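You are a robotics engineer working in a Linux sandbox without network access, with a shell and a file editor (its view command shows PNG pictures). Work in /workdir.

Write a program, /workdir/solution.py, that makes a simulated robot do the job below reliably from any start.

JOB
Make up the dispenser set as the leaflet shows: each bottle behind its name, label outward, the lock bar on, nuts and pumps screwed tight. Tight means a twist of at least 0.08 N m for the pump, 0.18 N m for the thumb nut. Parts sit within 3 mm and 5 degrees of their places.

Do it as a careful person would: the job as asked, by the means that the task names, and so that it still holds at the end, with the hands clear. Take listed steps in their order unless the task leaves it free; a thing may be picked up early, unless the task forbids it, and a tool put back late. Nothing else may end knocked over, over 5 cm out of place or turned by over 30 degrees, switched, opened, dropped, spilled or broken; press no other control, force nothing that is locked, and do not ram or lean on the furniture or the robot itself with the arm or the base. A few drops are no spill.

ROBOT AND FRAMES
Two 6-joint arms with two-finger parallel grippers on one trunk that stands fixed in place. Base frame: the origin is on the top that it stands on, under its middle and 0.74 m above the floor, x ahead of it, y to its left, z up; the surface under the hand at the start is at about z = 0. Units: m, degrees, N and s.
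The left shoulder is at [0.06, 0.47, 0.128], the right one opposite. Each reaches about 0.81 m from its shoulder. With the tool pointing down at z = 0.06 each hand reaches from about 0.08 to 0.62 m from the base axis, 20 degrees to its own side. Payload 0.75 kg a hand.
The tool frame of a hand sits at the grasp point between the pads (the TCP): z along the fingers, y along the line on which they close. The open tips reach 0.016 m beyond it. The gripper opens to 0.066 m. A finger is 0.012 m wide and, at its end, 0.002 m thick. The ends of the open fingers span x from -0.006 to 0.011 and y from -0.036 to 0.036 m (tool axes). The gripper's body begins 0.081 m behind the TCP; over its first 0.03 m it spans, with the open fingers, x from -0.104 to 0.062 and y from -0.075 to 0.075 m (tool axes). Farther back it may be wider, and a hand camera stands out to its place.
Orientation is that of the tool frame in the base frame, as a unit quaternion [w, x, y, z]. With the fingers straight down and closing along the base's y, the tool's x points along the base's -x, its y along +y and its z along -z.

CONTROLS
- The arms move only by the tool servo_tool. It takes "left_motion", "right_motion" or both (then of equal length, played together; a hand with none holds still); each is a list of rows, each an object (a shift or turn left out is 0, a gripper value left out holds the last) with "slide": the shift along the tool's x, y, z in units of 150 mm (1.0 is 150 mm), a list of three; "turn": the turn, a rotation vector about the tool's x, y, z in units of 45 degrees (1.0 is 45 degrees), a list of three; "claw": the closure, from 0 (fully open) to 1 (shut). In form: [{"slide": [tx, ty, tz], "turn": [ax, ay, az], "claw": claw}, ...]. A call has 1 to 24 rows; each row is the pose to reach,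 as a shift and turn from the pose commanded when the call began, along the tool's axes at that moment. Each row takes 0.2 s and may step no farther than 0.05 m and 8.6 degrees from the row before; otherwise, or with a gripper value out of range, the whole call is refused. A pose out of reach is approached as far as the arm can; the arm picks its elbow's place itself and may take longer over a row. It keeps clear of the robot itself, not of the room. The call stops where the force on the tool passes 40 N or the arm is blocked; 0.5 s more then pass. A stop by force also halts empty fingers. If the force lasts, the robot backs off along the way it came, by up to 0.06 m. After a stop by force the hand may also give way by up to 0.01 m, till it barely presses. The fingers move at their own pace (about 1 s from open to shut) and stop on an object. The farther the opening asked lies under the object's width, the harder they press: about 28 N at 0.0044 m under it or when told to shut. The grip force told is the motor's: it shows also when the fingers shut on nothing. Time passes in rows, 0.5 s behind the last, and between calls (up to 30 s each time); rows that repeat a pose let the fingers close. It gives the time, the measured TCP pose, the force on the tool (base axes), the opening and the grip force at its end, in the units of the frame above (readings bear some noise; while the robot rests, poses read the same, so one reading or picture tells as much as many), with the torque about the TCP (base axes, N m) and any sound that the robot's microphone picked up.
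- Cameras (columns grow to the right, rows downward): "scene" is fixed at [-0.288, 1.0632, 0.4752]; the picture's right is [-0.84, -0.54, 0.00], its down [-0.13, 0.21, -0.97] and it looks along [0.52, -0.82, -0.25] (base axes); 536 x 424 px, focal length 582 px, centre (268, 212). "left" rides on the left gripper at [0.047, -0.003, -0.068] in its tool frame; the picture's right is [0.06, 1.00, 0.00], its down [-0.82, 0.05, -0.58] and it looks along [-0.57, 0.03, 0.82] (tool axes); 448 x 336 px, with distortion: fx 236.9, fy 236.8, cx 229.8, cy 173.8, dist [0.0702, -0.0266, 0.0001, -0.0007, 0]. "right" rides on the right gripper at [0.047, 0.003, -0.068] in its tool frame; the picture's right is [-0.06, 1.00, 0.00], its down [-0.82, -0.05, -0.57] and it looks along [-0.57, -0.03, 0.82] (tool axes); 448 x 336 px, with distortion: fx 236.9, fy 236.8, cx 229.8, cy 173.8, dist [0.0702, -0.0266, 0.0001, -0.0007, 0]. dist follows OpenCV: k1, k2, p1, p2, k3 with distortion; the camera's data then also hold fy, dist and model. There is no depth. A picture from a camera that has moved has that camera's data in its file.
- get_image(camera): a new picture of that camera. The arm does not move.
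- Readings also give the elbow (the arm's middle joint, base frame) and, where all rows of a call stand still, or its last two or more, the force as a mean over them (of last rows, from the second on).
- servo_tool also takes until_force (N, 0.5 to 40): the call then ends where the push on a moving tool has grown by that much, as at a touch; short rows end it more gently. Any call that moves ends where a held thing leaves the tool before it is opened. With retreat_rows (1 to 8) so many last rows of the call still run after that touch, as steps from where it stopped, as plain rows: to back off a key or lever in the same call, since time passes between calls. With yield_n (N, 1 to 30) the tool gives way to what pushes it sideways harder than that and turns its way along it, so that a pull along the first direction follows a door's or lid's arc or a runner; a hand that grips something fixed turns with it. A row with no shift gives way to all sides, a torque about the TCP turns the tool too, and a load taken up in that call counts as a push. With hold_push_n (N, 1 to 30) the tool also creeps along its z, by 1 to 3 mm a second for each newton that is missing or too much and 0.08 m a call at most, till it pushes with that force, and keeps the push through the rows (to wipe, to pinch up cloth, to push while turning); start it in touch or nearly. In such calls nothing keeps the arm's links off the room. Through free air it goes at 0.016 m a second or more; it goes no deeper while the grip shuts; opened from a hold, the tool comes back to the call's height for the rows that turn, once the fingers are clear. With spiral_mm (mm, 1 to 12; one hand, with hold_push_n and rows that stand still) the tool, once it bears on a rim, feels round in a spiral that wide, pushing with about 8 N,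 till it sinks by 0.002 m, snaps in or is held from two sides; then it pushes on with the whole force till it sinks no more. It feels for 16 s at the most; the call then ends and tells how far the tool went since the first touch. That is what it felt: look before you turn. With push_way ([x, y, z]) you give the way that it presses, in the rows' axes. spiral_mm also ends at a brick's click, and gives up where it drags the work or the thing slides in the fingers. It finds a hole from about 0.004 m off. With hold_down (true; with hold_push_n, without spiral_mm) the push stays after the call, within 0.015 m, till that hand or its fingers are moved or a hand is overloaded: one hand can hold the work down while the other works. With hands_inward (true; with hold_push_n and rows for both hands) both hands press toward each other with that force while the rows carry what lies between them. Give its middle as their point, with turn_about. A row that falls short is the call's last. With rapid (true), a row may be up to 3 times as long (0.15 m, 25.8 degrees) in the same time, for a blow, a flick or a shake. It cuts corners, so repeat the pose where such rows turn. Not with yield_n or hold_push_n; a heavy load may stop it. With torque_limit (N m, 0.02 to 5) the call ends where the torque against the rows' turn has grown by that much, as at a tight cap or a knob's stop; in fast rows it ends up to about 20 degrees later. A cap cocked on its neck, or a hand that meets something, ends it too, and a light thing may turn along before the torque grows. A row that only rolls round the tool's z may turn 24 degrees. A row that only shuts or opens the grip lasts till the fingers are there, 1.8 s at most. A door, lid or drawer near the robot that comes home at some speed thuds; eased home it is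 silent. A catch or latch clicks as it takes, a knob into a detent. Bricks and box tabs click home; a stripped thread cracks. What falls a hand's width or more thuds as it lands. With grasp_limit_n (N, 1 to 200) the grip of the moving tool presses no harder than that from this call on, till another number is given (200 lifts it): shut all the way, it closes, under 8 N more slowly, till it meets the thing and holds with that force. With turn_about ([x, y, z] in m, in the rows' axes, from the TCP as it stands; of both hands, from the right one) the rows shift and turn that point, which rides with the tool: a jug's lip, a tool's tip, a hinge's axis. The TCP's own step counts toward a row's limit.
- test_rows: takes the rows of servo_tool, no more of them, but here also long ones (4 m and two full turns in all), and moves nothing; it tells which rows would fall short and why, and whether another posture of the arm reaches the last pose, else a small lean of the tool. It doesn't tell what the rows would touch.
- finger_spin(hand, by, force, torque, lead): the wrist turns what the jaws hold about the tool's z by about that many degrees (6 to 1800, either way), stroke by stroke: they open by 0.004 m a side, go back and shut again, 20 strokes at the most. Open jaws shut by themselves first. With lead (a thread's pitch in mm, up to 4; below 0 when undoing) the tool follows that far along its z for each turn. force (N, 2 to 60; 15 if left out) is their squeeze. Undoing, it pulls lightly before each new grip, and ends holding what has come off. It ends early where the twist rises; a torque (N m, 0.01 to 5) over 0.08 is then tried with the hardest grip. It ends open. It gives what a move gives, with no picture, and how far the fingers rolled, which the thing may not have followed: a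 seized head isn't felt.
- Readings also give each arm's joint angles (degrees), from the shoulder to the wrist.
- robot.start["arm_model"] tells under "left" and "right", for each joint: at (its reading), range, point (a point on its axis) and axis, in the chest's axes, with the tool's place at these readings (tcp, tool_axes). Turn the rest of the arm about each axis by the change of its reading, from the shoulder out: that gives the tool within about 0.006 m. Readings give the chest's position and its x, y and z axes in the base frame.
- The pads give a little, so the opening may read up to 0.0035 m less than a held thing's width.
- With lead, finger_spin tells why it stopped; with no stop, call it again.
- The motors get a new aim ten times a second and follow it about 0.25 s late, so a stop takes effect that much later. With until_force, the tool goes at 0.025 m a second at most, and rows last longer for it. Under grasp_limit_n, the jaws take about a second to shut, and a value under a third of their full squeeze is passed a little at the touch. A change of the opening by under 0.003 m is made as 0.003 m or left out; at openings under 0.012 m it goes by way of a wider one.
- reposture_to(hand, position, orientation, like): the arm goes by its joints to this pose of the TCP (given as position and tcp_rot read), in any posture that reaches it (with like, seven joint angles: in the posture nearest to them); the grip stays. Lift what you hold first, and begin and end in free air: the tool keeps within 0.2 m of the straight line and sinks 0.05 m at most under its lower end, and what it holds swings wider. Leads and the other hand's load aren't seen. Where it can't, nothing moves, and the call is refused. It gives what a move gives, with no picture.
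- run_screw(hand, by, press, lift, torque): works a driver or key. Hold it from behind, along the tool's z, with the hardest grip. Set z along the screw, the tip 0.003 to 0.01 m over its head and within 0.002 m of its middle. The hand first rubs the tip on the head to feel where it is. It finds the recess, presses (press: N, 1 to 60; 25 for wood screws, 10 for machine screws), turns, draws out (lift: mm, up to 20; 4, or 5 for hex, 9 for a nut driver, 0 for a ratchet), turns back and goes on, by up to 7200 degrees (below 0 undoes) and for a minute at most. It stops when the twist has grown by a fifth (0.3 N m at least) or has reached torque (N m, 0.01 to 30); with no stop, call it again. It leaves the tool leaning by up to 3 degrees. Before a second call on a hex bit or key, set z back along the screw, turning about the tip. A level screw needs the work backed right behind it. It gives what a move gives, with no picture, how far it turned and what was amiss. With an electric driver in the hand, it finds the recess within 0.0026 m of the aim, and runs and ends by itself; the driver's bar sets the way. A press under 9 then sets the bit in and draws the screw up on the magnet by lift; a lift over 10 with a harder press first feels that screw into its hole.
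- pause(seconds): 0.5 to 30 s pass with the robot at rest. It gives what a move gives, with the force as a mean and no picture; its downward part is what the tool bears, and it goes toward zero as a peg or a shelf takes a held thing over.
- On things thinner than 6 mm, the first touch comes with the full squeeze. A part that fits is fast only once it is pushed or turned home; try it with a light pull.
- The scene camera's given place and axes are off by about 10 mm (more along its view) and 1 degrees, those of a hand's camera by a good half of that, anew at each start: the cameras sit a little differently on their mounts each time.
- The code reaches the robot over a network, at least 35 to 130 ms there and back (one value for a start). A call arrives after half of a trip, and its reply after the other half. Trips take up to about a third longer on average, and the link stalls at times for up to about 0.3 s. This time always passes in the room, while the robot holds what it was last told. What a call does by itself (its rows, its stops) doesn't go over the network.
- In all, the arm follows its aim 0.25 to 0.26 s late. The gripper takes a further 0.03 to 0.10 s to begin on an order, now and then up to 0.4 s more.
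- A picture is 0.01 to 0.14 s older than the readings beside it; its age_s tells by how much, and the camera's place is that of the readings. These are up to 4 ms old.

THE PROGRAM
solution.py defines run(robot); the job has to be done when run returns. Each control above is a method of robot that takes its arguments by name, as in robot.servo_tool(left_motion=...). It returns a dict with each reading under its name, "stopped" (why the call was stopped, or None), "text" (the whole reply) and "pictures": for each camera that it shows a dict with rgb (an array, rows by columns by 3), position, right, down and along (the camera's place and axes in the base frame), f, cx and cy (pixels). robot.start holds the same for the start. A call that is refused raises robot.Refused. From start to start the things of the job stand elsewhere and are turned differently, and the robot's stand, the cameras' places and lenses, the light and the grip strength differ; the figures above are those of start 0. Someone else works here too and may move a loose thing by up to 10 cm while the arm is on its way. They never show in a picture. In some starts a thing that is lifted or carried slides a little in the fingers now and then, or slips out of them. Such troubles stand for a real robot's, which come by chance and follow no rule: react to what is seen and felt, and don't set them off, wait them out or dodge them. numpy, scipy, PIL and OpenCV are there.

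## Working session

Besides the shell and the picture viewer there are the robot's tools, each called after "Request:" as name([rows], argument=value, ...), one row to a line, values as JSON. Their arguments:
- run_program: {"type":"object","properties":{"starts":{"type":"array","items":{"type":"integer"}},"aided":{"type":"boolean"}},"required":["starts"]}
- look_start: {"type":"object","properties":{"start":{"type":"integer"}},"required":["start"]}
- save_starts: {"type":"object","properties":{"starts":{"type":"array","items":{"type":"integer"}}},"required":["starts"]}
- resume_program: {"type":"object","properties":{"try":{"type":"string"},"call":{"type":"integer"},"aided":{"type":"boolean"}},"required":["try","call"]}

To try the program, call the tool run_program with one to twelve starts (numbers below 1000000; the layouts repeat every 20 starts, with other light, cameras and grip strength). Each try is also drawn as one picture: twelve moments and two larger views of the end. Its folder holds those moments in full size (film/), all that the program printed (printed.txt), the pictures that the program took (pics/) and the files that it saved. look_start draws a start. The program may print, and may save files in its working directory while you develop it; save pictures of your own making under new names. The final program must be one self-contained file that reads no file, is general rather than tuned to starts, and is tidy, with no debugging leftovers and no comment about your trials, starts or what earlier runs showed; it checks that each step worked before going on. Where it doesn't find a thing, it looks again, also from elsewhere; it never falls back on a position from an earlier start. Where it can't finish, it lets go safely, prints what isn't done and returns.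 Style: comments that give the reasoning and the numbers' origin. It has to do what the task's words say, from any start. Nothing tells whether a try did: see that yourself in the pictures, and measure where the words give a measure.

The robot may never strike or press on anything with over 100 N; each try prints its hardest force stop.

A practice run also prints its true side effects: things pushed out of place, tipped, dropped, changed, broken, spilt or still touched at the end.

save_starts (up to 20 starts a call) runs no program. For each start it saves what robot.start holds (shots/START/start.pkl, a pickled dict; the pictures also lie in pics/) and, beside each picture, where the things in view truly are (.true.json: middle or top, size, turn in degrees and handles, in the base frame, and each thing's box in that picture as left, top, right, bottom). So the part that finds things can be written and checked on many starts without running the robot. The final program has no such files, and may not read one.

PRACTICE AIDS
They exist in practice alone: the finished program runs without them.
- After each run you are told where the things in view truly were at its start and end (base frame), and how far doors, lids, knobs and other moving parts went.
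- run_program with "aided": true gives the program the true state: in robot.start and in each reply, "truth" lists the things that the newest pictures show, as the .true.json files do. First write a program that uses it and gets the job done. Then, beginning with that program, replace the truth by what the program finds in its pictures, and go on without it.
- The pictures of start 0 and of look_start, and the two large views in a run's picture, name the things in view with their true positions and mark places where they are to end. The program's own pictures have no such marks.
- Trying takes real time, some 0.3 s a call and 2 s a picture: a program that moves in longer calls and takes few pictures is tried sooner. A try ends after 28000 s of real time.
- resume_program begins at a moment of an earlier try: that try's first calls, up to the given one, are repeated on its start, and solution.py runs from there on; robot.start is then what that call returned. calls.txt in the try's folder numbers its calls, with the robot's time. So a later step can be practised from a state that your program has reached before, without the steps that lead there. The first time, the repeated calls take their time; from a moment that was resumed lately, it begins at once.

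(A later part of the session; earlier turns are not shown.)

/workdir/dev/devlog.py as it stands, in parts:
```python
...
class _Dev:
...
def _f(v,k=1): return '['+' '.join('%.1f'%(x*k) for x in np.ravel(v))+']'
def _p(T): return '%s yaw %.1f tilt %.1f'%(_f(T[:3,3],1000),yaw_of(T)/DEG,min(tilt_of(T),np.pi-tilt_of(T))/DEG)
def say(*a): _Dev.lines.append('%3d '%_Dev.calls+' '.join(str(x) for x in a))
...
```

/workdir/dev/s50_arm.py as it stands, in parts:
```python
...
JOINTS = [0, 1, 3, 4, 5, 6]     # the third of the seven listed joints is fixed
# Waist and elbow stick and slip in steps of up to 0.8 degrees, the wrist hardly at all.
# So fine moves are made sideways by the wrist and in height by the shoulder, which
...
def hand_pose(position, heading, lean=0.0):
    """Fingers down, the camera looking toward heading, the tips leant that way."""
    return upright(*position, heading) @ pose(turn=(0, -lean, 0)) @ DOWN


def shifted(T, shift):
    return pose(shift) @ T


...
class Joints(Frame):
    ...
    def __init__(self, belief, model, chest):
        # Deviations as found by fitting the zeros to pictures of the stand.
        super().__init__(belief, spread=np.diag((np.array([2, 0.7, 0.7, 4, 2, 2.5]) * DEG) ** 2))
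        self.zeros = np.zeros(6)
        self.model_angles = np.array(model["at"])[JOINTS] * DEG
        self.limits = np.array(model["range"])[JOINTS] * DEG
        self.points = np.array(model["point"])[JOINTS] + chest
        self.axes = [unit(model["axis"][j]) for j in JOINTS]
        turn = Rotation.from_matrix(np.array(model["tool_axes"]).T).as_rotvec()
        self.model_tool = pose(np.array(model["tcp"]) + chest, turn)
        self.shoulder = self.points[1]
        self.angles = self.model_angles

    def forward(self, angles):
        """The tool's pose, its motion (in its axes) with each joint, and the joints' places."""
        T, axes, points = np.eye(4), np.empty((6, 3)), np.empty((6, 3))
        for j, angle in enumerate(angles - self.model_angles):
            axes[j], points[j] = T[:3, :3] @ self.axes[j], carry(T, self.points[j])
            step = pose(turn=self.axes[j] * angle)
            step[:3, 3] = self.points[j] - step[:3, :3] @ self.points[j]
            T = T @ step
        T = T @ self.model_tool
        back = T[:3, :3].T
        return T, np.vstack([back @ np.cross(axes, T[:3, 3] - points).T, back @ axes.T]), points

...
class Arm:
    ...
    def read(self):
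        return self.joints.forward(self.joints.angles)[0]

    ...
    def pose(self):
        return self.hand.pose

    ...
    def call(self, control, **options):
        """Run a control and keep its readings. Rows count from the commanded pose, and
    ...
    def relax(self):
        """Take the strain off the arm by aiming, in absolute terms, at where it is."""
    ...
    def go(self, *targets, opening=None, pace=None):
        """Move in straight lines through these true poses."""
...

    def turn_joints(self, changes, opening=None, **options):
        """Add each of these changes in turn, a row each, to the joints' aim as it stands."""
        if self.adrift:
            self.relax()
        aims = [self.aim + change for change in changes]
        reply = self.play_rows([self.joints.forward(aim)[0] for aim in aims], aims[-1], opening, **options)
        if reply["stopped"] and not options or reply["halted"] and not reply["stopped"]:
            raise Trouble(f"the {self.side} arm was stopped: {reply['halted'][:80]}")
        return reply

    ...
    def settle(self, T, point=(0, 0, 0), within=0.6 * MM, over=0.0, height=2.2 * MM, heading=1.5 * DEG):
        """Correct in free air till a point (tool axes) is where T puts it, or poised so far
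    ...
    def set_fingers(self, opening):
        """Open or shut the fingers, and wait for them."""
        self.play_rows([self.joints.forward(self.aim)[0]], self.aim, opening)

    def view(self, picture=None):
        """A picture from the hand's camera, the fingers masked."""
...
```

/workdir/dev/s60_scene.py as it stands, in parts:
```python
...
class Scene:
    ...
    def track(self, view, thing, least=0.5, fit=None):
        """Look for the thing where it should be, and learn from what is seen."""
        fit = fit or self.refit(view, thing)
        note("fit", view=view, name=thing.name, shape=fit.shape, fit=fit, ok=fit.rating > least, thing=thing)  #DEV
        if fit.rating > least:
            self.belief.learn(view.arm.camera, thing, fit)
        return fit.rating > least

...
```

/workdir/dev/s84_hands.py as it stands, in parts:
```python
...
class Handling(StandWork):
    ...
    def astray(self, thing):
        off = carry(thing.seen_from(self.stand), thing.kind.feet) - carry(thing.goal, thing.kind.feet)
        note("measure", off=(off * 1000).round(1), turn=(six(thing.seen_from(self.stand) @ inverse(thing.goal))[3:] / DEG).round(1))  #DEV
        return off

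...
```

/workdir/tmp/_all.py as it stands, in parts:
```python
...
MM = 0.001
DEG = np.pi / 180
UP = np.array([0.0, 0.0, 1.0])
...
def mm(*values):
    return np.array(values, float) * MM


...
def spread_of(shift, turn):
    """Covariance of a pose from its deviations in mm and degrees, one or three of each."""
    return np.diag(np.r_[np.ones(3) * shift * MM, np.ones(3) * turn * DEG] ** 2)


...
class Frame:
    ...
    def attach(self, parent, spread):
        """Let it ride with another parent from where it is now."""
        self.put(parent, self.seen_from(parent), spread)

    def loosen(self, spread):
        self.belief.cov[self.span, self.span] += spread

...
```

```bash
cd /workdir; cat dev/s10_shapes.py dev/s20_view.py; cat replay.py; grep -n "def settle" -A22 runs/023_start9/solution.py; grep -n "def stir" -A16 runs/023_start9/solution.py
```

```text
# ---------------------------------------------------------------- shapes
# A shape gives the edges that it shows to an eye, as rows of point, tangent and
# the direction in which the picture has to get darker across it (0 if either),
# tells which points it hides from that eye, and has a skin of points about 5 mm
# apart, by which the hands keep clear of it.

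def spaced(low, high, step=5 * MM):
    return np.linspace(low, high, int(np.ceil((high - low) / step)) + 1)


def stroke(a, b, dark=(0, 0, 0)):
    a, b = np.array(a, float), np.array(b, float)
    count = max(2, int(length(b - a) / (0.7 * MM)))
    rows = np.empty((count, 9))
    rows[:, :3] = a + np.outer((np.arange(count) + 0.5) / count, b - a)
    rows[:, 3:6] = (b - a) / count
    rows[:, 6:] = dark
    return rows


def circle(x, y, z, radius, dark=0):
    """A level circle; dark is 1 where its inside is the darker, -1 its outside."""
    count = max(24, int(2 * np.pi * radius / (0.7 * MM)))
    a = np.arange(count) * 2 * np.pi / count
    out = np.c_[np.cos(a), np.sin(a), 0 * a]
    along = np.cross(UP, out) * 2 * np.pi * radius / count
    return np.c_[out * radius + (x, y, z), along, -dark * out]


def outline(corners, dark=0):
    """A closed line through the corners, with dark as for a circle."""
    corners = np.array(corners, float)
    middle = corners.mean(0)
    return np.vstack([stroke(a, b, dark * unit(middle - (a + b) / 2))
                      for a, b in zip(corners, np.roll(corners, -1, 0))])


class Mark:
    """Edges on a face, seen only from the side that the face looks to."""

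    def __init__(self, rows, facing=UP):
        self.rows, self.facing = rows, np.array(facing, float)
        self.skin = np.empty((0, 3))

    def edges(self, eye):
        sight = eye - self.rows[:, :3]
        # Under 7 degrees of slant a face's edges run together in the picture.
        return self.rows[sight @ self.facing > 0.12 * np.linalg.norm(sight, axis=1)]

    def hides(self, eye, points):
        return np.zeros(len(points), bool)


class Block:
    """A box. With rounded edges only its outline shows sharply."""

    def __init__(self, low, high, rounding=0.0, sunk=0.0):
        self.low, self.high = np.array(low, float), np.array(high, float)
        self.rounding = rounding
        self.sunk = sunk        # marks this deep under the top are still in sight
        grid = np.array(list(itertools.product(*map(spaced, self.low, self.high))))
        self.skin = grid[((grid == self.low) | (grid == self.high)).any(1)]

    def edges(self, eye):
        found = [np.empty((0, 9))]
        r = self.rounding
        ends = (self.low + r, self.high - r)
        for k in range(3):
            i, j = (k + 1) % 3, (k + 2) % 3
            for si, sj in itertools.product((0, 1), repeat=2):
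                a = ends[0].copy()
                a[i], a[j] = ends[si][i], ends[sj][j]
                b = a.copy()
                b[k] = ends[1][k]
                out = np.zeros(3)
                out[i], out[j] = 2 * si - 1, 2 * sj - 1
                sight = eye - a
                seen = int(sight[i] * out[i] > r) + int(sight[j] * out[j] > r)
                if seen == 0 or (r and seen == 2):
                    continue
                if r:
                    sight[k] = 0
                    side = unit(np.cross(np.eye(3)[k], sight))
                    side *= np.sign(side @ out)
                    a, b = a + r * side, b + r * side
                found.append(stroke(a, b))
        return np.vstack(found)

    def hides(self, eye, points):
        shrink = 0.3 * MM + 0.3 * self.rounding
        with np.errstate(divide="ignore", invalid="ignore"):
            t0 = (self.low + shrink - eye) / (points - eye)
            t1 = (self.high - shrink - self.sunk * UP - eye) / (points - eye)
        enter, leave = np.minimum(t0, t1).max(1), np.maximum(t0, t1).min(1)
        return (enter < leave) & (enter < 1) & (leave > 0)


class Plate(Block):
    """A box with upright holes, each given as x and radius, along its middle line."""

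    def __init__(self, low, high, rounding, holes):
        super().__init__(low, high, rounding)
        self.holes = holes
        self.rims = [circle(x, 0, self.high[2], radius) for x, radius in holes]

    def edges(self, eye):
        return np.vstack([super().edges(eye)] + self.rims)

    def hides(self, eye, points):
        hidden, ray = super().hides(eye, points), points - eye
        with np.errstate(divide="ignore", invalid="ignore"):
            crossings = [eye + ray * np.minimum((z - eye[2]) / ray[:, 2:], 1)
                         for z in (self.low[2], self.high[2])]
        for x, radius in self.holes:
            off = [np.hypot(at[:, 0] - x, at[:, 1]) for at in crossings]
            hidden &= np.maximum(*off) > radius
        return hidden


class Rod:
    """An upright cylinder; rims names the end circles that show as edges."""

    def __init__(self, x, y, radius, foot, top, rims=("foot", "top"), dark=0):
        self.at, self.radius = np.array([x, y]), radius
        self.foot, self.top, self.dark = foot, top, dark
        self.rims = [circle(x, y, getattr(self, rim), radius) for rim in rims]
        self.skin = np.vstack([circle(x, y, z, radius)[::6, :3] for z in spaced(foot, top)])

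    def edges(self, eye):
        found = [np.empty((0, 9))] + self.rims
        sight = eye[:2] - self.at
        if length(sight) > 1.5 * self.radius:
            for sign in (-1, 1):
                a = np.arctan2(sight[1], sight[0]) + sign * np.arccos(self.radius / length(sight))
                out = np.array([np.cos(a), np.sin(a), 0])
                x, y = self.at + self.radius * out[:2]
                found.append(stroke((x, y, self.foot), (x, y, self.top), -self.dark * out))
        return np.vstack(found)

    def hides(self, eye, points):
        ray, start = points - eye, eye[:2] - self.at
        a = (ray[:, :2] ** 2).sum(1) + 1e-12
        b = ray[:, :2] @ start
        room = b * b - a * (start @ start - (self.radius - 0.2 * MM) ** 2)
        root = np.sqrt(np.maximum(room, 0))
        with np.errstate(divide="ignore", invalid="ignore"):
            t0 = (self.foot + 0.1 * MM - eye[2]) / ray[:, 2]
            t1 = (self.top - 0.1 * MM - eye[2]) / ray[:, 2]
        enter = np.maximum((-b - root) / a, np.minimum(t0, t1))
        leave = np.minimum((-b + root) / a, np.maximum(t0, t1))
        return (room > 0) & (enter < leave) & (enter < 1) & (leave > 0)


class Group:
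    """Shapes that stand together at a pose. With shows off they only hide."""

    def __init__(self, shapes, at=None, shows=True):
        self.shapes, self.shows = list(shapes), shows
        self.at = np.eye(4) if at is None else at
        self.back = inverse(self.at)

    @property
    def skin(self):
        return carry(self.at, np.vstack([shape.skin for shape in self.shapes]))

    def edges(self, eye):
        if not self.shows:
            return np.empty((0, 9))
        eye = carry(self.back, eye)
        rows = np.vstack([shape.edges(eye) for shape in self.shapes])
        turn = self.at[:3, :3].T
        return np.c_[carry(self.at, rows[:, :3]), rows[:, 3:6] @ turn, rows[:, 6:] @ turn]

    def hides(self, eye, points):
        eye, points = carry(self.back, eye), carry(self.back, points)
        hidden = np.zeros(len(points), bool)
        for shape in self.shapes:
            hidden |= shape.hides(eye, points)
        return hidden


# ---------------------------------------------------------------- pictures

class Fit:
    """A shape's pose in the camera's frame, and how well the picture bears it out."""

    def __init__(self, at, info, match, count):
        self.at = at            # pose of the shape
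        self.info = info        # inverse covariance from the edges, in the shape's axes
        self.match = match      # share of the edges in view that were found
        self.count = count      # edge points in view, one every 3 px


class View:
    """One picture, and the fitting of shapes to its edges."""

    def __init__(self, picture):
        self.rgb = np.ascontiguousarray(picture["rgb"]).astype(np.float32)
        self.height, self.width = self.rgb.shape[:2]
        self.f = np.array([picture["f"], picture.get("fy", picture["f"])])
        self.centre = np.array([picture["cx"], picture["cy"]])
        self.dist = np.array(picture.get("dist", np.zeros(5)), float)
        axes = np.array([picture["right"], picture["down"], picture["along"]]).T
        self.told = pose(picture["position"], Rotation.from_matrix(axes).as_rotvec())
        self.free = np.ones((self.height, self.width), bool)
        self.free[:2] = self.free[-2:] = self.free[:, :2] = self.free[:, -2:] = False
        # Brightness and two colour differences. Shadows hardly change the latter,
        # so those count for more.
        mix = np.array([[1 / 3, 1 / 3, 1 / 3], [1.0, -1.0, 0], [0.5, 0.5, -1.0]], np.float32)
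        self.tones = cv2.GaussianBlur(self.rgb @ mix.T, (0, 0), 0.6)
        self.maps = {}
        self.hue, self.saturation, self.brightness = self.colours()

    def colours(self):
        """Hue and saturation from the logarithms of red and blue over green, which shade
        leaves alone. The cast is taken out by the wooden top, which is at 0.11, -0.27."""
        soft = cv2.GaussianBlur(self.rgb, (0, 0), 1.2)
        red, blue = (np.log((soft[..., k] + 5) / (soft[..., 1] + 5)) for k in (0, 2))
        brightness = soft.mean(2)
        top = (np.abs(red - 0.11) < 0.15) & (np.abs(blue + 0.27) < 0.16) & (brightness > 60)
        if top.mean() > 0.08:
            red, blue = red - np.median(red[top]) + 0.11, blue - np.median(blue[top]) - 0.27
        return np.degrees(np.arctan2(-blue, red)), np.hypot(red, blue), brightness

    def coloured(self, colour):
        """Which pixels have one of the COLOURS."""
        values = self.hue, self.saturation, self.brightness
        return np.all([(low <= v) & (v < high) for v, (low, high) in zip(values, COLOURS[colour])], axis=0)

    def share(self, colour, points):
        """Which share of those points that are in view has this colour, and how many are."""
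        pixels, shown = self.in_view(points)
        i = np.rint(pixels[shown]).astype(int)
        return self.coloured(colour)[i[:, 1], i[:, 0]].sum() / max(len(i), 1), len(i)

    def redness(self, points):
        """The mean logarithm of red over green at those points that are in view."""
        pixels, shown = self.in_view(points)
        i = np.rint(pixels[shown]).astype(int)
        red = (self.saturation * np.cos(self.hue * DEG))[i[:, 1], i[:, 0]]
        return red.mean() if len(red) else np.nan

    def cover(self, points):
        """Leave out the part of the picture that the hull of these points takes up."""
        mask = np.zeros(self.free.shape, np.uint8)
        cv2.fillConvexPoly(mask, cv2.convexHull(self.project(points).astype(np.int32)), 1)
        self.free &= cv2.dilate(mask, np.ones((5, 5), np.uint8)) == 0

    def project(self, points):
        points = np.asarray(points, float)
        u = points[..., :2] / np.maximum(points[..., 2:], 1e-4)
        r2 = np.minimum((u * u).sum(-1, keepdims=True), 2.0)
        return u * (1 + self.dist[0] * r2 + self.dist[1] * r2 * r2) * self.f + self.centre

    def ray(self, pixels):
        """Directions (z = 1) in the camera's frame through these pixels."""
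        bent = (np.asarray(pixels, float) - self.centre) / self.f
        u = bent
        for _ in range(5):
            r2 = (u * u).sum(-1, keepdims=True)
            u = bent / (1 + self.dist[0] * r2 + self.dist[1] * r2 * r2)
        return np.concatenate([u, np.ones_like(u[..., :1])], -1)

    def in_view(self, points):
        """Pixels of these points, and which of them the picture shows."""
        pixels = self.project(points)
        i = np.clip(np.rint(pixels), 0, (self.width - 1, self.height - 1)).astype(int)
        return pixels, self.free[i[..., 1], i[..., 0]] & (np.asarray(points)[..., 2] > 0.02)

    def visible_edges(self, shape, at, spacing=3.0):
        """The shape's edge points in view, about spacing px apart: their rows, pixels,
        normals in the picture, and the sign of the brightness step along those."""
        eye = inverse(at)[:3, 3]
        rows = shape.edges(eye)
        pixels, shown = self.in_view(carry(at, rows[:, :3]))
        rows, pixels = rows[shown], pixels[shown]
        step = self.project(carry(at, rows[:, :3] + rows[:, 3:6])) - pixels
        size = np.linalg.norm(step, axis=1) + 1e-9
        keep = np.diff(np.floor(np.cumsum(np.minimum(size, spacing)) / spacing), prepend=0) > 0
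        keep[keep] = ~shape.hides(eye, rows[keep, :3])
        rows, pixels, step = rows[keep], pixels[keep], step[keep] / size[keep, None]
        normals = np.c_[-step[:, 1], step[:, 0]]
        darker = self.project(carry(at, rows[:, :3] + 1e-4 * rows[:, 6:])) - pixels
        return rows, pixels, normals, -np.sign(np.round((darker * normals).sum(1), 6))

    def steps(self, pixels, normals, signs, reach):
        """Edges met along each normal within reach px: their offsets and how clear
        they are (0 to 1), with 0 where there is no peak."""
        t = np.arange(-reach - 2, reach + 3, dtype=float)
        tangents = np.c_[normals[:, 1], -normals[:, 0]]
        profile = 0
        for side in (-1.5, 0, 1.5):     # the mean along the edge lessens the grain
            grid = (pixels + side * tangents)[:, None] + t[None, :, None] * normals[:, None]
            grid = grid.astype(np.float32)
            profile = profile + cv2.remap(self.tones, grid, None, cv2.INTER_LINEAR,
                                          borderMode=cv2.BORDER_REPLICATE) / 3
        slope = profile[:, 2:] - profile[:, :-2]
        size = np.linalg.norm(slope, axis=2)
        before, here, after = size[:, :-2], size[:, 1:-1], size[:, 2:]
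        peak = (here >= before) & (here > after)
        offset = t[2:-2] + 0.5 * (before - after) / np.minimum(before - 2 * here + after, -1e-6)
        # Contrast is taken against the brightness there, so edges in shadow count too.
        contrast = here / (profile[:, 2:-2, 0] + 25)
        clear = peak * contrast ** 2 / (contrast ** 2 + 0.06 ** 2)
        clear[slope[:, 1:-1, 0] * signs[:, None] < 0] *= 0.15
        return np.where(peak, offset, 0), clear

    def fit(self, shape, at, spread, reach=8, expected=None):
        """Fit the shape from the pose at. spread is the covariance of the expected pose
        (shift, turn in the shape's axes), reach how many px an edge may be off."""
        expected = at if expected is None else expected
        prior = np.linalg.inv(spread)
        info, match, count = np.zeros((6, 6)), 0.0, 0
        widths = [w for w in (12, 8, 5.5, 4, 3, 2, 1.4) if w <= reach * 0.6] + [1.0, 0.8]
        for width in widths:
            rows, pixels, normals, signs = self.visible_edges(shape, at)
            count = len(rows)
            if count < 8:
                return Fit(at, np.zeros((6, 6)), 0.0, count)
            offset, clear = self.steps(pixels, normals, signs, int(2 * width + 1.5))
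            points = rows[:, :3]
            seen = carry(at, points)
            # How each edge point moves along its normal as the shape shifts and turns.
            pull = normals * self.f / seen[:, 2:]
            pull = np.c_[pull, -(pull * seen[:, :2]).sum(1) / seen[:, 2]] @ at[:3, :3]
            J = np.c_[pull, np.cross(points, pull)]
            astray = six(inverse(expected) @ at)
            move = np.zeros(6)
            for _ in range(4):
                # Each point is drawn to the edges near it, by their clearness; the
                # constant stands for "none of these".
                near = clear * np.exp(-0.5 * ((offset - (J @ move)[:, None]) / width) ** 2)
                total = near.sum(1)
                aim = (near * offset).sum(1) / (total + 1e-9)
                # Neighbouring points share their errors: each counts as 1.5 widths off.
                weight = total / (total + 0.25) / (1.5 * width) ** 2
                info = J.T @ (weight[:, None] * J)
                move = np.linalg.solve(info + prior, J.T @ (weight * aim) - prior @ astray)
            at = at @ unsix(move)
            match = float(near.max(1).mean())
        return Fit(at, info, match, count)

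    def edge_maps(self, slack):
        """How clear an edge lies within slack px of each pixel: maps 0 to 15 for the
        directions in which it gets brighter, 16 to 23 for either sense."""
        if slack not in self.maps:
            soft = cv2.GaussianBlur(self.tones, (0, 0), 1.0)
            gx, gy = (cv2.Sobel(soft, cv2.CV_32F, *d) / (4 * (soft[..., :1] + 25))
                      for d in ((1, 0), (0, 1)))
            whole = (gx * gx + gy * gy).sum(2) + 1e-9
            clear = whole / (whole + 0.05 ** 2) * self.free
            disc = cv2.getStructuringElement(cv2.MORPH_ELLIPSE, (2 * slack + 1,) * 2)
            maps = np.zeros((24, self.height, self.width), np.float32)
            for k in range(8):
                slope = gx * np.float32(np.cos(k * np.pi / 8)) + gy * np.float32(np.sin(k * np.pi / 8))
                answer = clear * ((slope * slope).sum(2) / whole) ** 6
                for i, part in ((k, slope[..., 0] > 0), (k + 8, slope[..., 0] <= 0)):
                    maps[i] = cv2.GaussianBlur(cv2.dilate(answer * part, disc), (0, 0), slack / 2)
                maps[16 + k] = np.maximum(maps[k], maps[k + 8])
            # Clutter answers in all directions alike, and so gains nothing.
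            self.maps[slack] = (maps - 0.8 * maps[16:].mean(0) - 0.05) * self.free
        return self.maps[slack]

    def search(self, shape, trials, slack=4, best=6):
        """Try the shape at each pose of trials, moved by each of the shifts (camera axes)
        that go with it. Returns the best few poses that differ from each other."""
        maps, found = self.edge_maps(slack), []
        for at, shifts in trials:
            shifts, eye = np.asarray(shifts, np.float32), inverse(at)[:3, 3]
            rows = shape.edges(eye)
            rows = rows[::len(rows) // 200 + 1]
            rows = rows[~shape.hides(eye, rows[:, :3])]
            points = carry(at, rows[:, :3]).astype(np.float32) + shifts[:, None]
            pixels, shown = self.in_view(points)
            # An edge's normal in the picture is that of the plane through it and the eye.
            normal = np.cross(points, (rows[:, 3:6] @ at[:3, :3].T).astype(np.float32))
            darker = (normal * (rows[:, 6:] @ at[:3, :3].T)).sum(2)
            k = np.rint(np.arctan2(normal[..., 1], normal[..., 0]) * 8 / np.pi).astype(int)
            k = np.where(rows[:, 6:].any(1), (k + 8 * (darker > 0)) % 16, 16 + k % 8)
            i = np.clip(np.rint(pixels), 0, (self.width - 1, self.height - 1)).astype(int)
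            score = (maps[k, i[..., 1], i[..., 0]] * shown).sum(1) / max(len(rows), 1)
            found += [(score[j], shifts[j], at) for j in np.argsort(-score)[:2 * best]]
        chosen = []
        for _, shift, at in sorted(found, key=lambda item: -item[0])[:400]:
            at = pose(shift) @ at
            apart = (six(inverse(other) @ at) for other in chosen)
            if all(length(d[:3]) > 0.008 * slack * length(at[:3, 3]) or length(d[3:]) > 12 * DEG for d in apart):
                chosen.append(at)
                if len(chosen) == best:
                    break
        return chosen
"""python3 replay.py RUN_DIR : runs solution.py against the recorded replies (in tmp/replay)."""
import sys,os,io,pickle,glob,shutil,numpy as np,cv2
class Done(BaseException): pass
class Fake:
    class Refused(Exception): pass
    hook=None
    def __init__(s,d):
        s.d=d; s.R=pickle.load(open(d+'/log.pkl','rb'))['replies']; s.i=0
        s.files=sorted((f for f in glob.glob(s.d+'/pics/*.png') if not os.path.basename(f).startswith('000_')),key=lambda f:int(os.path.basename(f).split('_')[0]))
        s.files=s.files[len(s.files)-sum(1 for x in s.R[1:] if not isinstance(x[2],str) and x[2]['pictures']):]
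        s.start=s.load(0)
    def load(s,i):
        r=dict(s.R[i][2])
        k=sum(1 for x in s.R[1:i] if not isinstance(x[2],str) and x[2]['pictures'])
        def rd(f): im=cv2.imread(f); return None if im is None else im[:,:,::-1].copy()
        r['pictures']={c:dict(p,rgb=rd('%s/pics/000_%s.png'%(s.d,c) if i==0 else s.files[k])) for c,p in r['pictures'].items()}; return r
    def __getattr__(s,name):
        def call(**k):
            s.i+=1
            if s.hook: s.hook()
            if s.i>=len(s.R) or s.R[s.i][0]!=name: print('diverged at',s.i,name); raise Done()
            if isinstance(s.R[s.i][2],str): raise s.Refused(s.R[s.i][2])
            return s.load(s.i)
        return call
def play(d,src,out,hook=None):
    shutil.rmtree(out,ignore_errors=True); os.makedirs(out); here=os.getcwd(); os.chdir(out)
    g={'__name__':'sol'}; exec(compile(open(src).read(),src,'exec'),g); f=Fake(d)
    if hook: f.hook=lambda: hook(g)
    try: g['run'](f)
    except Done: pass
    finally: os.chdir(here)
def state_at(d,n):
    buf=io.BytesIO()
    def hook(g):
        if g['_Dev'].calls<n: return
        names={id(v):k for k,v in g.items() if isinstance(v,g['Kind']) or isinstance(v,type) and v.__module__=='sol'}
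        class P(pickle.Pickler):
            def persistent_id(s,o): return 'robot' if isinstance(o,g['_Recorder']) else 'none' if isinstance(o,g['View']) else names.get(id(o))
        P(buf).dump(g['_Dev'].scene); raise Done()
    play(d,d+'/solution.py','/workdir/tmp/replay_state',hook); assert buf.tell(); return buf.getvalue()
if __name__=='__main__':
    play(os.path.abspath(sys.argv[1]),'/workdir/solution.py','/workdir/tmp/replay'+(sys.argv[2] if len(sys.argv)>2 else ''))
937:    def settle(self, T, within=1.5 * MM, points=((0, 0, 0),), tries=6, height=2.5 * MM):
938-        """Correct in free air till these points (tool axes) are within so much of where T
939-        puts them, sideways and in height. The joints stick and slip by 0.2 degrees,
940-        so this takes a few goes; it tells whether it got there."""
941-        for attempt in range(tries + 1):
942-            off = carry(self.pose, points) - carry(T, points)
943-            if np.linalg.norm(off[:, :2], axis=1).max() < within and abs(off[:, 2].mean()) < height:
944-                return True
945-            if attempt == tries:
946-                return False
947-            self.go(T)
948-            self.sag += 0.6 * np.clip(self.solve(T) - self.joints.angles, -DEG, DEG)
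949-
950-    def stir(self, radii, sink, twist=0.0):
951-        """Circle three times about the commanded pose, the radius going from one value to
952-        the other, while sinking by so much; twist is a rocking about the upright."""
953-        start, s = self.joints.forward(self.aim)[0], np.arange(1, 23) / 22
954-        radius = np.interp(s, (0, 0.1, 0.95, 1), (0, *radii, 0))
955-        ways = np.c_[radius * np.cos(6 * np.pi * s), radius * np.sin(6 * np.pi * s), -sink * s]
956-        poses = [shifted(start @ pose(turn=(0, 0, twist * np.sin(10 * np.pi * t))), way) for t, way in zip(s, ways)]
957-        reply = self.play_rows(poses + poses[-1:], self.joints.backward(poses[-1], self.aim))
958-        if reply["halted"]:
959-            raise Trouble(f"the {self.side} arm was stopped: {reply['halted'][:80]}")
950:    def stir(self, radii, sink, twist=0.0):
951-        """Circle three times about the commanded pose, the radius going from one value to
952-        the other, while sinking by so much; twist is a rocking about the upright."""
953-        start, s = self.joints.forward(self.aim)[0], np.arange(1, 23) / 22
954-        radius = np.interp(s, (0, 0.1, 0.95, 1), (0, *radii, 0))
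955-        ways = np.c_[radius * np.cos(6 * np.pi * s), radius * np.sin(6 * np.pi * s), -sink * s]
956-        poses = [shifted(start @ pose(turn=(0, 0, twist * np.sin(10 * np.pi * t))), way) for t, way in zip(s, ways)]
957-        reply = self.play_rows(poses + poses[-1:], self.joints.backward(poses[-1], self.aim))
958-        if reply["halted"]:
959-            raise Trouble(f"the {self.side} arm was stopped: {reply['halted'][:80]}")
960-
961-    def set_fingers(self, opening):
962-        """Open or shut the fingers, and wait for them."""
963-        self.play_rows([self.joints.forward(self.aim)[0]], self.aim, opening)
964-
965-    def view(self, picture=None):
966-        """A picture from the hand's camera, the fingers masked."""
```

```bash
cd /workdir; cp dev/s50_arm.py tmp/s50_arm_jointspace.py
python3 - <<'E'
s=open('dev/s50_arm.py').read()
old=open('runs/023_start9/solution.py').read()
a=s.index('    def turn_joints'); b=s.index('    def set_fingers')
oa=old.index('    def settle'); ob=old.index('    def set_fingers')
s=s[:a]+old[oa:ob]+s[b:]
a=s.index('# Waist and elbow stick'); b=s.index('GAPE = ')
s=s[:a]+s[b:]
open('dev/s50_arm.py','w').write(s)
E
ls runs | tail -8; tail -12 runs/026_start9/calls.txt; grep -n "PECK" -A2 runs/026_start9/dev.txt | tail -12
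```

```text
021_start9
022_start9
023_start1
023_start3
023_start9
024_start9
025_start9
026_start9
293 408.6 s servo_tool
294 408.6 s get_image
295 410.8 s servo_tool
296 410.9 s get_image
297 412.6 s servo_tool
298 413.8 s servo_tool
299 414.9 s servo_tool
300 416.1 s servo_tool
301 417.3 s servo_tool
302 417.4 s get_image
303 422.2 s servo_tool
304 422.3 s get_image
--
163:286 PECK (0, -1.5) False [-3.1 -1.3 21.6][-1.5 -0.5] MID [-3.2 -1.0 21.6] TRUE [-5.2 -5.9 21.5] t2 
164-  hover [1.6 -0.8 21.9][0.6 -0.4] MID [1.6 -0.8 21.9] TRUE [-0.1 -5.8 21.5] t2 
165-  down [1.1 0.2 6.2][0.1 0.1] MID [1.1 0.2 6.2] TRUE [-0.8 -4.7 5.5] t0 [-3.2 0.0 -23.1 0.5 7.5 -0.1]
--
187:294 PECK (0, -2.5) True [0.4 -2.4 18.5][-1.2 -0.5] MID [0.3 -2.2 18.5] TRUE [-2.2 -6.4 18.5] t1 
188-  hover [-0.2 -1.1 21.0][0.8 0.3] MID [-0.1 -1.2 21.0] TRUE [-2.0 -5.5 20.5] t2 
189-  down [-0.0 3.4 12.2][-5.5 0.7] MID [0.1 4.4 12.2] TRUE [-2.0 -5.5 11.5] t6 [-4.6 0.2 -21.9 0.7 13.5 -0.1]
--
213:304 PECK (0, 0) True [2.7 0.2 15.4][-1.8 -1.4] MID [2.5 0.5 15.4] TRUE [0.4 -9.0 14.5] t4 
214-  hover [-0.9 1.8 20.4][1.1 0.4] MID [-0.8 1.6 20.4] TRUE [-2.6 -8.4 19.5] t2 
215-  down [0.9 -0.1 6.8][0.0 0.1] MID [0.9 -0.1 6.8] TRUE [-1.0 -10.7 5.5] t0 [-4.6 0.1 -22.1 0.8 12.5 -0.2]
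```

```bash
cd /workdir; cat > dev/e9.py <<'E'
def resume(job):
    arm=job.left; nut=arm.held
    def truth():
        T=[t for t in _Dev.replies[-1][2]['truth'] if t['name']=='thumb nut' and t['centre'][2]>.05]
        return T
    arm.relax(); arm.set_fingers(40*MM)
    nut.attach(job.stand,spread_of((1,1,1),1)); arm.held=None
    G=lambda h: job.stand.pose@shifted(nut.goal,h*UP)@hand_pose(mm(0,0,25.5),0)
    arm.go(G(0.025)); v=arm.view(); job.track(v,job.stand); job.track(v,nut); job.astray(nut); say(truth())
    arm.go(G(0.006),pace=0.005); arm.settle(G(0.006),1*MM)
    for i in range(4):
        r=arm.call("finger_spin",hand="left",by=720,force=15,torque=0.25,lead=1.0)
        say(_p(arm.pose),_f(arm.joints.angles/DEG),arm.opening)
        v=arm.view(); job.track(v,job.stand); nut.loosen(spread_of((.1,.1,3),.1)); job.track(v,nut); job.astray(nut); say(truth())
E
python3 build.py dev/e9.py 026_start9 304
```

```text
1738 lines[ WARN:0@0.237] global loadsave.cpp:275 findDecoder imread_('/workdir/runs/026_start9/pics/000_right.png'): can't open/read file: check file path/integrity
```

Request:
resume_program(try="026_start9", call=304, aided=true)

```text
start 9: the program ran to its end; ended at 575 s after 17 calls; force stops 0; side effects: none; picture: runs/027_start9/film.png
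truly, at the start (base frame, m): dispenser stand middle [0.37, 0.033, 0.064], turned -177.0 degrees; shampoo bottle middle [0.343, 0.361, 0.068], turned -100.0 degrees; conditioner bottle middle [0.441, 0.343, 0.068], turned -100.0 degrees; body wash bottle middle [0.244, 0.379, 0.068], turned -100.0 degrees; lock bar middle [0.375, -0.118, 0.024], turned -6.0 degrees; pump middle [0.275, -0.198, 0.074], turned -96.0 degrees; pump middle [0.347, -0.188, 0.074], turned -63.0 degrees; pump middle [0.444, -0.215, 0.074], turned -96.0 degrees; thumb nut middle [0.377, 0.268, 0.016], turned -10.0 degrees; blue bottle tray middle [0.337, 0.326, 0.007], turned -100.0 degrees; blue pump tray middle [0.371, -0.162, 0.047], turned -96.0 degrees; dispenser leaflet middle [0.689, -0.02, 0.133], turned -88.0 degrees
truly, at the end (base frame, m): dispenser stand middle [0.222, 0.003, 0.064], turned -167.0 degrees; shampoo bottle middle [0.287, 0.018, 0.074], turned -167.0 degrees; conditioner bottle middle [0.222, 0.002, 0.074], turned -167.0 degrees; body wash bottle middle [0.158, -0.013, 0.074], turned -167.0 degrees; lock bar middle [0.222, 0.002, 0.112], turned 13.0 degrees; pump middle [0.347, -0.188, 0.074], turned -63.0 degrees; pump middle [0.444, -0.215, 0.074], turned -96.0 degrees; thumb nut middle [0.341, 0.031, 0.131], turned 176.0 degrees; thumb nut middle [0.377, 0.268, 0.016], turned -10.0 degrees; blue pump tray middle [0.371, -0.162, 0.047], turned -96.0 degrees; blue bottle tray middle [0.337, 0.326, 0.007], turned -100.0 degrees; dispenser leaflet middle [0.689, -0.02, 0.133], turned -88.0 degrees
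```

```bash
cd /workdir; cut -c1-700 runs/027_start9/dev.txt | head -50; cat runs/027_start9/calls.txt | tail -18
```

```text
305 CALL reposture_to {'hand': 'left', 'position': [0.34089744080157863, 0.03457333301816115, 0.14950703893984607], 'orientation': [0.07812413838056835, 0.6330543510521632, 0.7625360538959527, -0.10806282489832879], 'like': [53.36123319035328, 24.577198683951327, 0.0, 71.95531651720381, 10.371922067058975, 72.01901668028924, -28.304161780299566]} t 423.1 
307 l go [341.1 20.3 167.5] hd -80 lean 0 off [1.4 1.9 -8.5] [0.9 0.5 0.0] F [-5.2 7.3 -2.8] lag [0.3 -0.4 -1.0 0.0 0.2 0.5] mv [2.0 9.9 -21.3 -6.2 22.6 3.1] 
308    l OK  stand r0.54 m0.58 n271 c0.00 s10 [219.4 -0.1 -0.2] yaw -169.7 tilt 0.7
308    l OK  thumb nut r0.59 m0.67 n110 c0.00 s15 [339.8 20.6 120.5] yaw -79.7 tilt 1.3
308 measure {'off': [[0.1, -0.6, 4.1]], 'turn': [-0.5, -0.4, 0.1]}
308 [{'name': 'thumb nut', 'centre': [0.341, 0.031, 0.131], 'size': [0.026, 0.026, 0.019], 'yaw': -49.0, 'tilt': 0, 'foot_top_z': [0.122, 0.141]}]
309 l go [340.9 20.5 148.5] hd -80 lean 0 off [1.6 3.3 -8.2] [0.7 0.5 0.2] F [2.8 -3.6 0.7] lag [0.4 -0.8 -0.8 -0.1 0.4 0.5] mv [-0.0 -0.2 4.0 -0.0 -3.2 -0.0] 
310 l go [340.9 20.5 148.5] hd -80 lean 0 off [1.9 2.9 -1.8] [0.5 0.4 0.3] F [-6.0 7.8 -1.8] lag [0.4 -0.7 -0.5 -0.0 -0.3 0.4] mv [0.0 -0.1 -1.1 -0.1 0.9 0.1] 
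311 l go [340.9 20.5 148.5] hd -80 lean 0 off [0.6 1.3 -2.2] [0.5 0.2 0.3] F [-3.0 5.2 -0.8] lag [0.4 -0.9 0.0 0.2 -0.7 0.1] mv [0.3 0.1 -0.1 -0.1 -0.1 0.3] 
312 l go [340.9 20.5 148.5] hd -80 lean 0 off [0.3 0.4 -6.9] [0.3 0.3 -0.1] F [3.2 -3.8 1.1] lag [0.4 -1.1 -0.6 0.2 0.2 -0.3] mv [0.0 -0.0 0.9 0.2 -1.1 -0.4] 
313 l go [340.9 20.5 148.5] hd -80 lean 0 off [-0.2 -0.9 0.3] [0.0 0.0 -0.1] F [-4.3 5.1 -1.9] lag [0.3 -1.2 -0.5 0.0 -0.2 0.4] mv [0.2 -0.1 -1.3 -0.1 1.0 0.2] 
314 CALL finger_spin {'hand': 'left', 'by': 720, 'force': 15, 'torque': 0.25, 'lead': 1.0} t 462.8 fingers rolled: 133.0 | strokes: 5 | stopped: the arm has no room for the strokes
314 [331.9 42.6 137.0] yaw -50.0 tilt 1.1 [56.0 33.7 57.5 3.6 89.3 -175.0] 0.0247
315    l BAD stand r0.35 m0.37 n213 c0.00 s7 [221.9 -3.8 0.9] yaw -169.0 tilt 0.4
315    l BAD thumb nut r0.33 m0.34 n130 c0.00 s7 [343.9 23.7 119.5] yaw -79.5 tilt 1.0
315 measure {'off': [[0.1, -0.6, 4.1]], 'turn': [-0.5, -0.4, 0.1]}
315 [{'name': 'thumb nut', 'centre': [0.341, 0.031, 0.131], 'size': [0.026, 0.026, 0.019], 'yaw': -180.0, 'tilt': 0, 'foot_top_z': [0.122, 0.141]}]
316 CALL finger_spin {'hand': 'left', 'by': 720, 'force': 15, 'torque': 0.25, 'lead': 1.0} t 487.3 fingers rolled: 3.0 | strokes: 3 | stopped: the arm has no room for the strokes
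316 [335.1 38.4 137.5] yaw -49.3 tilt 1.1 [56.0 33.8 57.3 3.5 89.1 -175.1] 0.0247
317    l BAD stand r0.33 m0.36 n220 c0.00 s13 [222.1 -3.9 0.6] yaw -168.7 tilt 0.4
317    l BAD thumb nut r0.33 m0.34 n124 c0.00 s1 [339.9 22.2 118.4] yaw -79.6 tilt 1.1
317 measure {'off': [[0.1, -0.6, 4.1]], 'turn': [-0.5, -0.4, 0.1]}
317 [{'name': 'thumb nut', 'centre': [0.341, 0.031, 0.131], 'size': [0.026, 0.026, 0.019], 'yaw': 179.0, 'tilt': 0, 'foot_top_z': [0.122, 0.141]}]
318 CALL finger_spin {'hand': 'left', 'by': 720, 'force': 15, 'torque': 0.25, 'lead': 1.0} t 511.7 fingers rolled: 3.0 | strokes: 3 | stopped: the arm has no room for the strokes
318 [335.9 37.2 138.2] yaw -49.7 tilt 1.9 [56.3 33.8 57.2 2.8 88.9 -175.2] 0.0247
319    l BAD stand r0.32 m0.32 n220 c0.00 s3 [221.6 -3.6 0.2] yaw -169.3 tilt 0.2
319    l BAD thumb nut r0.34 m0.35 n127 c0.00 s6 [344.5 22.4 123.7] yaw -79.5 tilt 1.2
319 measure {'off': [[0.1, -0.6, 4.1]], 'turn': [-0.5, -0.4, 0.1]}
319 [{'name': 'thumb nut', 'centre': [0.341, 0.031, 0.131], 'size': [0.026, 0.026, 0.019], 'yaw': 178.0, 'tilt': 0, 'foot_top_z': [0.122, 0.141]}]
320 CALL finger_spin {'hand': 'left', 'by': 720, 'force': 15, 'torque': 0.25, 'lead': 1.0} t 575.0 fingers rolled: 3.0 | strokes: 3
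320 [332.7 32.0 133.0] yaw -3.6 tilt 1.8 [56.4 34.5 57.1 2.8 88.8 -129.0] 0.0658
321    l BAD stand r0.34 m0.35 n201 c0.00 s2 [221.7 -0.4 1.4] yaw -169.3 tilt 0.3
321    l BAD thumb nut r0.29 m0.32 n131 c0.00 s13 [338.0 26.1 112.8] yaw -79.6 tilt 0.5
321 measure {'off': [[0.1, -0.6, 4.1]], 'turn': [-0.5, -0.4, 0.1]}
321 [{'name': 'thumb nut', 'centre': [0.341, 0.031, 0.131], 'size': [0.026, 0.026, 0.019], 'yaw': 176.0, 'tilt': 0, 'foot_top_z': [0.122, 0.141]}]
321 left zeros [1.8 0.0 -0.1 -4.3 -0.6 4.7] mount [5.3 -3.5 1.7] sag [0.2 -0.7 -0.3 0.1 -0.2 0.0]
321 right zeros [0.9 0.2 -0.2 -2.6 0.2 1.5] mount [4.8 4.3 -6.5] sag [-0.1 -0.1 -0.0 0.1 0.0 0.0]
321 stand [221.2 -1.4 0.9] yaw -169.6 tilt 0.1
321 shampoo bottle [286.1 10.5 13.0] yaw -169.6 tilt 0.1
321 conditioner bottle [221.1 -1.4 12.9] yaw -169.6 tilt 0.1
321 body wash bottle [156.2 -13.3 12.7] yaw -169.6 tilt 0.1
321 lock bar [220.9 -3.4 109.1] yaw -169.5 tilt 0.9
321 thumb nut [340.8 21.0 121.2] yaw -79.6 tilt 0.6
321 thumb nut [378.0 268.5 4.3] yaw 0.3 tilt 0.0
321 pump [452.5 -216.9 94.2] yaw -95.8 tilt 0.1
321 pump [281.6 -198.9 93.9] yaw 23.2 tilt 0.7
321 pump [353.5 -184.3 93.6] yaw -60.9 tilt 0.2
321 pump rack [360.3 -207.2 -1.8] yaw 174.1 tilt 0.1
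321 real 65 cpu 3
304 422.3 s get_image
305 423.1 s reposture_to
306 424.1 s servo_tool
307 425.2 s servo_tool
308 425.3 s get_image
309 427.1 s servo_tool
310 428.1 s servo_tool
311 429.1 s servo_tool
312 430.1 s servo_tool
313 431.1 s servo_tool
314 462.8 s finger_spin
315 462.8 s get_image
316 487.3 s finger_spin
317 487.4 s get_image
318 511.7 s finger_spin
319 511.8 s get_image
320 575.0 s finger_spin
321 575.1 s get_image
```

```bash
cd /workdir; python3 - <<'E'
s=open('dev/s50_arm.py').read()
new='''    def roll(self, angle, pace=23 * DEG, **options):
        """Turn the last joint by so much about the tool's z; tells how far it went."""
        if self.adrift:
            self.relax()
        before, count = self.joints.angles[5], int(abs(angle) / pace) + 1
        rows = [{"turn": [0, 0, float(angle * min(k / count, 1) / (45 * DEG))]} for k in range(1, count + 2)]
        self.aim = self.aim + np.eye(6)[5] * angle * self.joints.sense
        reply = self.call("servo_tool", **{self.side + "_motion": rows}, **options)
        return (self.joints.angles[5] - before) * self.joints.sense, reply

    def set_fingers('''
s=s.replace('    def set_fingers(',new)
s=s.replace("        self.angles = self.model_angles\n","        self.angles = self.model_angles\n",1)
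s=s.replace('''    def forward(self, angles):''','''    @property
    def sense(self):
        """Whether the last joint counts with (1) or against (-1) a turn about the tool's z."""
        return np.sign(self.axes[5] @ self.model_tool[:3, 2])

    def forward(self, angles):''',1)
open('dev/s50_arm.py','w').write(s)
E
cat > dev/e9.py <<'E'
def resume(job):
    arm=job.left; nut=arm.held
    def truth():
        T=[(t['name'][:9],t['centre'],t['yaw'],t['tilt']) for t in _Dev.replies[-1][2]['truth'] if t['name'] in('thumb nut','dispenser stand') and t['centre'][2]>.05]
        return T
    arm.relax(); arm.set_fingers(40*MM)
    nut.attach(job.stand,spread_of((1,1,1),1)); arm.held=None
    G=lambda h: job.stand.pose@shifted(nut.goal,h*UP)@hand_pose(mm(0,0,25.5),0)
    arm.go(G(0.025)); v=arm.view(); job.track(v,job.stand); job.track(v,nut); job.astray(nut); say(truth())
    arm.go(G(0.005),pace=0.005); arm.settle(G(0.005),1*MM)
    say('sense',arm.joints.sense)
    for i in range(9):
        a,r=arm.roll((165*DEG-arm.joints.angles[5])*1*arm.joints.sense)
        say('back',round(a/DEG),_p(arm.pose),_f(arm.joints.angles/DEG),r['left_wrist_force'],r['left_wrist_torque'])
        arm.set_fingers(0)
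        a,r=arm.roll(330*DEG,torque_limit=0.2)
        say('fwd',round(a/DEG),_p(arm.pose),_f(arm.joints.angles/DEG),r['left_wrist_force'],r['left_wrist_torque'],arm.opening)
        if arm.adrift: arm.relax()
        arm.set_fingers(40*MM)
        v=arm.view(); say(truth())
E
python3 build.py dev/e9.py 026_start9 304
```

```text
1759 lines
```

Request:
resume_program(try="026_start9", call=304, aided=true)

```text
start 9: the program ran to its end; ended at 513 s after 59 calls; force stops 0; side effects: none; picture: runs/028_start9/film.png
truly, at the start (base frame, m): dispenser stand middle [0.37, 0.033, 0.064], turned -177.0 degrees; shampoo bottle middle [0.343, 0.361, 0.068], turned -100.0 degrees; conditioner bottle middle [0.441, 0.343, 0.068], turned -100.0 degrees; body wash bottle middle [0.244, 0.379, 0.068], turned -100.0 degrees; lock bar middle [0.375, -0.118, 0.024], turned -6.0 degrees; pump middle [0.275, -0.198, 0.074], turned -96.0 degrees; pump middle [0.347, -0.188, 0.074], turned -63.0 degrees; pump middle [0.444, -0.215, 0.074], turned -96.0 degrees; thumb nut middle [0.377, 0.268, 0.016], turned -10.0 degrees; blue bottle tray middle [0.337, 0.326, 0.007], turned -100.0 degrees; blue pump tray middle [0.371, -0.162, 0.047], turned -96.0 degrees; dispenser leaflet middle [0.689, -0.02, 0.133], turned -88.0 degrees
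truly, at the end (base frame, m): dispenser stand middle [0.223, 0.003, 0.064], turned -167.0 degrees; shampoo bottle middle [0.287, 0.018, 0.074], turned -167.0 degrees; conditioner bottle middle [0.222, 0.002, 0.074], turned -167.0 degrees; body wash bottle middle [0.158, -0.013, 0.074], turned -167.0 degrees; lock bar middle [0.223, 0.002, 0.112], turned 13.0 degrees; pump middle [0.347, -0.188, 0.074], turned -63.0 degrees; pump middle [0.444, -0.215, 0.074], turned -96.0 degrees; thumb nut middle [0.341, 0.031, 0.125], turned -74.0 degrees; thumb nut middle [0.377, 0.268, 0.016], turned -10.0 degrees; blue pump tray middle [0.371, -0.162, 0.047], turned -96.0 degrees; blue bottle tray middle [0.337, 0.326, 0.007], turned -100.0 degrees; dispenser leaflet middle [0.689, -0.02, 0.133], turned -88.0 degrees
```

```bash
cd /workdir; grep -v " go \|reposture" runs/028_start9/dev.txt | cut -c1-330 | head -48
```

```text
308    l OK  stand r0.56 m0.59 n275 c0.00 s10 [219.4 -0.1 -0.0] yaw -169.7 tilt 0.7
308    l OK  thumb nut r0.64 m0.70 n109 c0.00 s11 [339.7 20.8 120.8] yaw -79.7 tilt 2.0
308 measure {'off': [[0.3, -0.9, 4.6]], 'turn': [-1.0, -0.8, 0.1]}
308 [('dispenser', [0.222, 0.003, 0.064], -167.0, 0), ('thumb nut', [0.341, 0.031, 0.131], -49.0, 0)]
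315 sense -1.0
316 back -190 [336.3 39.7 140.8] yaw -70.2 tilt 0.6 [55.9 34.9 54.7 4.0 90.9 164.8] [1.3, -1.6, -1.2] [-0.06, -0.07, -0.06]
318 CALL servo_tool {'torque_limit': 0.2} t 440.5 
318 fwd 329 [333.3 39.0 140.2] yaw -38.9 tilt 0.9 [55.8 34.9 54.9 3.8 91.0 -164.1] [2.1, -4.2, -0.2] [0.21, -0.12, 0.09] 0.0242
320 [('dispenser', [0.222, 0.003, 0.064], -167.0, 0), ('thumb nut', [0.341, 0.031, 0.131], -19.0, 0)]
321 back -328 [338.6 36.9 142.0] yaw -69.8 tilt 0.5 [55.7 34.8 54.8 4.1 90.8 164.2] [3.5, -4.2, 0.6] [0.05, 0.04, -0.1]
323 CALL servo_tool {'torque_limit': 0.2} t 450.6 
323 fwd 329 [336.3 36.0 141.8] yaw -38.6 tilt 0.8 [55.8 34.6 55.1 3.8 90.6 -164.5] [-2.4, 4.0, -1.3] [-0.05, -0.14, 0.15] 0.0242
325 [('dispenser', [0.222, 0.003, 0.064], -167.0, 0), ('thumb nut', [0.341, 0.031, 0.13], 11.0, 0)]
326 back -329 [338.7 36.6 142.2] yaw -69.8 tilt 0.7 [55.8 34.6 55.1 4.1 90.5 164.2] [6.1, -7.3, 1.2] [0.06, 0.09, -0.11]
328 CALL servo_tool {'torque_limit': 0.2} t 460.4 
328 fwd 329 [336.8 36.1 141.5] yaw -38.7 tilt 0.7 [55.7 34.7 55.0 3.9 90.6 -164.8] [-2.8, 4.9, -3.3] [-0.18, -0.09, 0.1] 0.0242
330 [('dispenser', [0.222, 0.003, 0.064], -167.0, 0), ('thumb nut', [0.341, 0.031, 0.129], 42.0, 0)]
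331 back -330 [339.0 37.5 143.1] yaw -69.4 tilt 0.6 [55.7 34.6 54.9 4.0 90.8 164.6] [1.7, -1.4, -1.1] [-0.06, -0.01, -0.1]
333 CALL servo_tool {'torque_limit': 0.2} t 470.2 
333 fwd 329 [336.7 35.8 142.7] yaw -38.4 tilt 0.8 [55.7 34.7 54.9 3.9 90.7 -164.4] [-0.8, 0.7, 0.1] [-0.04, -0.19, 0.11] 0.0242
335 [('dispenser', [0.222, 0.003, 0.064], -167.0, 0), ('thumb nut', [0.341, 0.031, 0.128], 72.0, 0)]
336 back -329 [338.6 37.7 141.5] yaw -70.0 tilt 0.6 [55.7 34.5 55.4 4.0 90.4 164.0] [4.0, -6.0, 0.9] [0.05, 0.08, -0.08]
338 CALL servo_tool {'torque_limit': 0.2} t 479.8 
338 fwd 329 [335.8 36.6 140.9] yaw -38.9 tilt 0.6 [55.7 34.6 55.4 3.9 90.6 -164.9] [-2.9, 5.5, -3.7] [-0.18, -0.06, 0.16] 0.0244
340 [('dispenser', [0.222, 0.003, 0.064], -167.0, 0), ('thumb nut', [0.341, 0.031, 0.127], 101.0, 0)]
341 back -329 [338.7 36.7 143.9] yaw -70.1 tilt 0.7 [55.8 34.6 54.7 4.0 90.9 164.0] [1.3, -2.7, 0.5] [-0.1, -0.04, -0.04]
343 CALL servo_tool {'torque_limit': 0.2} t 489.6 
343 fwd 329 [336.9 35.7 142.7] yaw -39.1 tilt 0.8 [55.7 34.6 55.1 3.9 90.5 -165.2] [5.2, -8.1, 1.7] [0.16, 0.01, 0.14] 0.0242
345 [('dispenser', [0.223, 0.003, 0.064], -167.0, 0), ('thumb nut', [0.341, 0.031, 0.126], 131.0, 0)]
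346 back -329 [338.8 37.3 144.0] yaw -69.8 tilt 0.7 [55.7 34.5 55.0 4.1 90.7 164.2] [3.7, -4.8, 1.9] [0.12, 0.01, -0.1]
348 CALL servo_tool {'torque_limit': 0.2} t 498.4 stopped in row 11 (left hand): the torque grew by the amount asked; the commanded pose is now the measured one
348 fwd 208 [340.5 30.7 144.3] yaw 82.8 tilt 1.0 [55.4 34.4 55.1 3.6 91.6 -43.6] [2.6, -0.4, 5.9] [0.0, -0.01, -0.34] 0.0229
351 [('dispenser', [0.223, 0.003, 0.064], -167.0, 0), ('thumb nut', [0.341, 0.031, 0.125], -74.0, 0)]
352 back -208 [340.4 41.2 144.1] yaw -68.8 tilt 0.8 [55.4 34.1 55.7 3.7 91.2 164.5] [-3.3, 5.5, -2.3] [-0.06, -0.08, -0.07]
354 CALL servo_tool {'torque_limit': 0.2} t 505.4 stopped in row 3 (left hand): the torque grew by the amount asked; the commanded pose is now the measured one
354 fwd 30 [341.5 40.2 144.9] yaw -98.4 tilt 0.5 [55.5 34.1 55.5 3.9 91.3 134.9] [0.4, 0.5, 1.0] [0.05, -0.02, -0.19] 0.025
357 [('dispenser', [0.223, 0.003, 0.064], -167.0, 0), ('thumb nut', [0.341, 0.031, 0.125], -74.0, 0)]
358 back -29 [339.9 38.6 142.3] yaw -68.4 tilt 0.7 [55.5 34.1 56.1 3.8 90.8 164.5] [-0.4, 0.9, -1.1] [-0.08, -0.02, -0.09]
360 CALL servo_tool {'torque_limit': 0.2} t 510.8 stopped in row 3 (left hand): the torque grew by the amount asked; the commanded pose is now the measured one
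360 fwd 31 [341.5 39.0 142.1] yaw -99.0 tilt 0.5 [55.3 34.1 56.2 4.1 90.8 133.7] [0.9, -0.2, 1.4] [0.07, -0.04, -0.22] 0.0252
363 [('dispenser', [0.223, 0.003, 0.064], -167.0, 0), ('thumb nut', [0.341, 0.031, 0.125], -74.0, 0)]
363 left zeros [1.8 0.0 -0.1 -4.3 -0.6 4.7] mount [5.4 -3.5 1.7] sag [0.1 -1.3 0.0 0.0 -0.5 0.1]
363 right zeros [0.9 0.2 -0.2 -2.6 0.2 1.5] mount [4.8 4.3 -6.5] sag [-0.1 -0.1 -0.0 0.1 0.0 0.0]
363 stand [221.1 -1.4 0.8] yaw -169.6 tilt 0.1
363 shampoo bottle [286.1 10.5 13.0] yaw -169.6 tilt 0.1
363 conditioner bottle [221.1 -1.4 12.8] yaw -169.6 tilt 0.1
363 body wash bottle [156.2 -13.3 12.7] yaw -169.6 tilt 0.1
363 lock bar [220.9 -3.4 109.1] yaw -169.5 tilt 0.9
```

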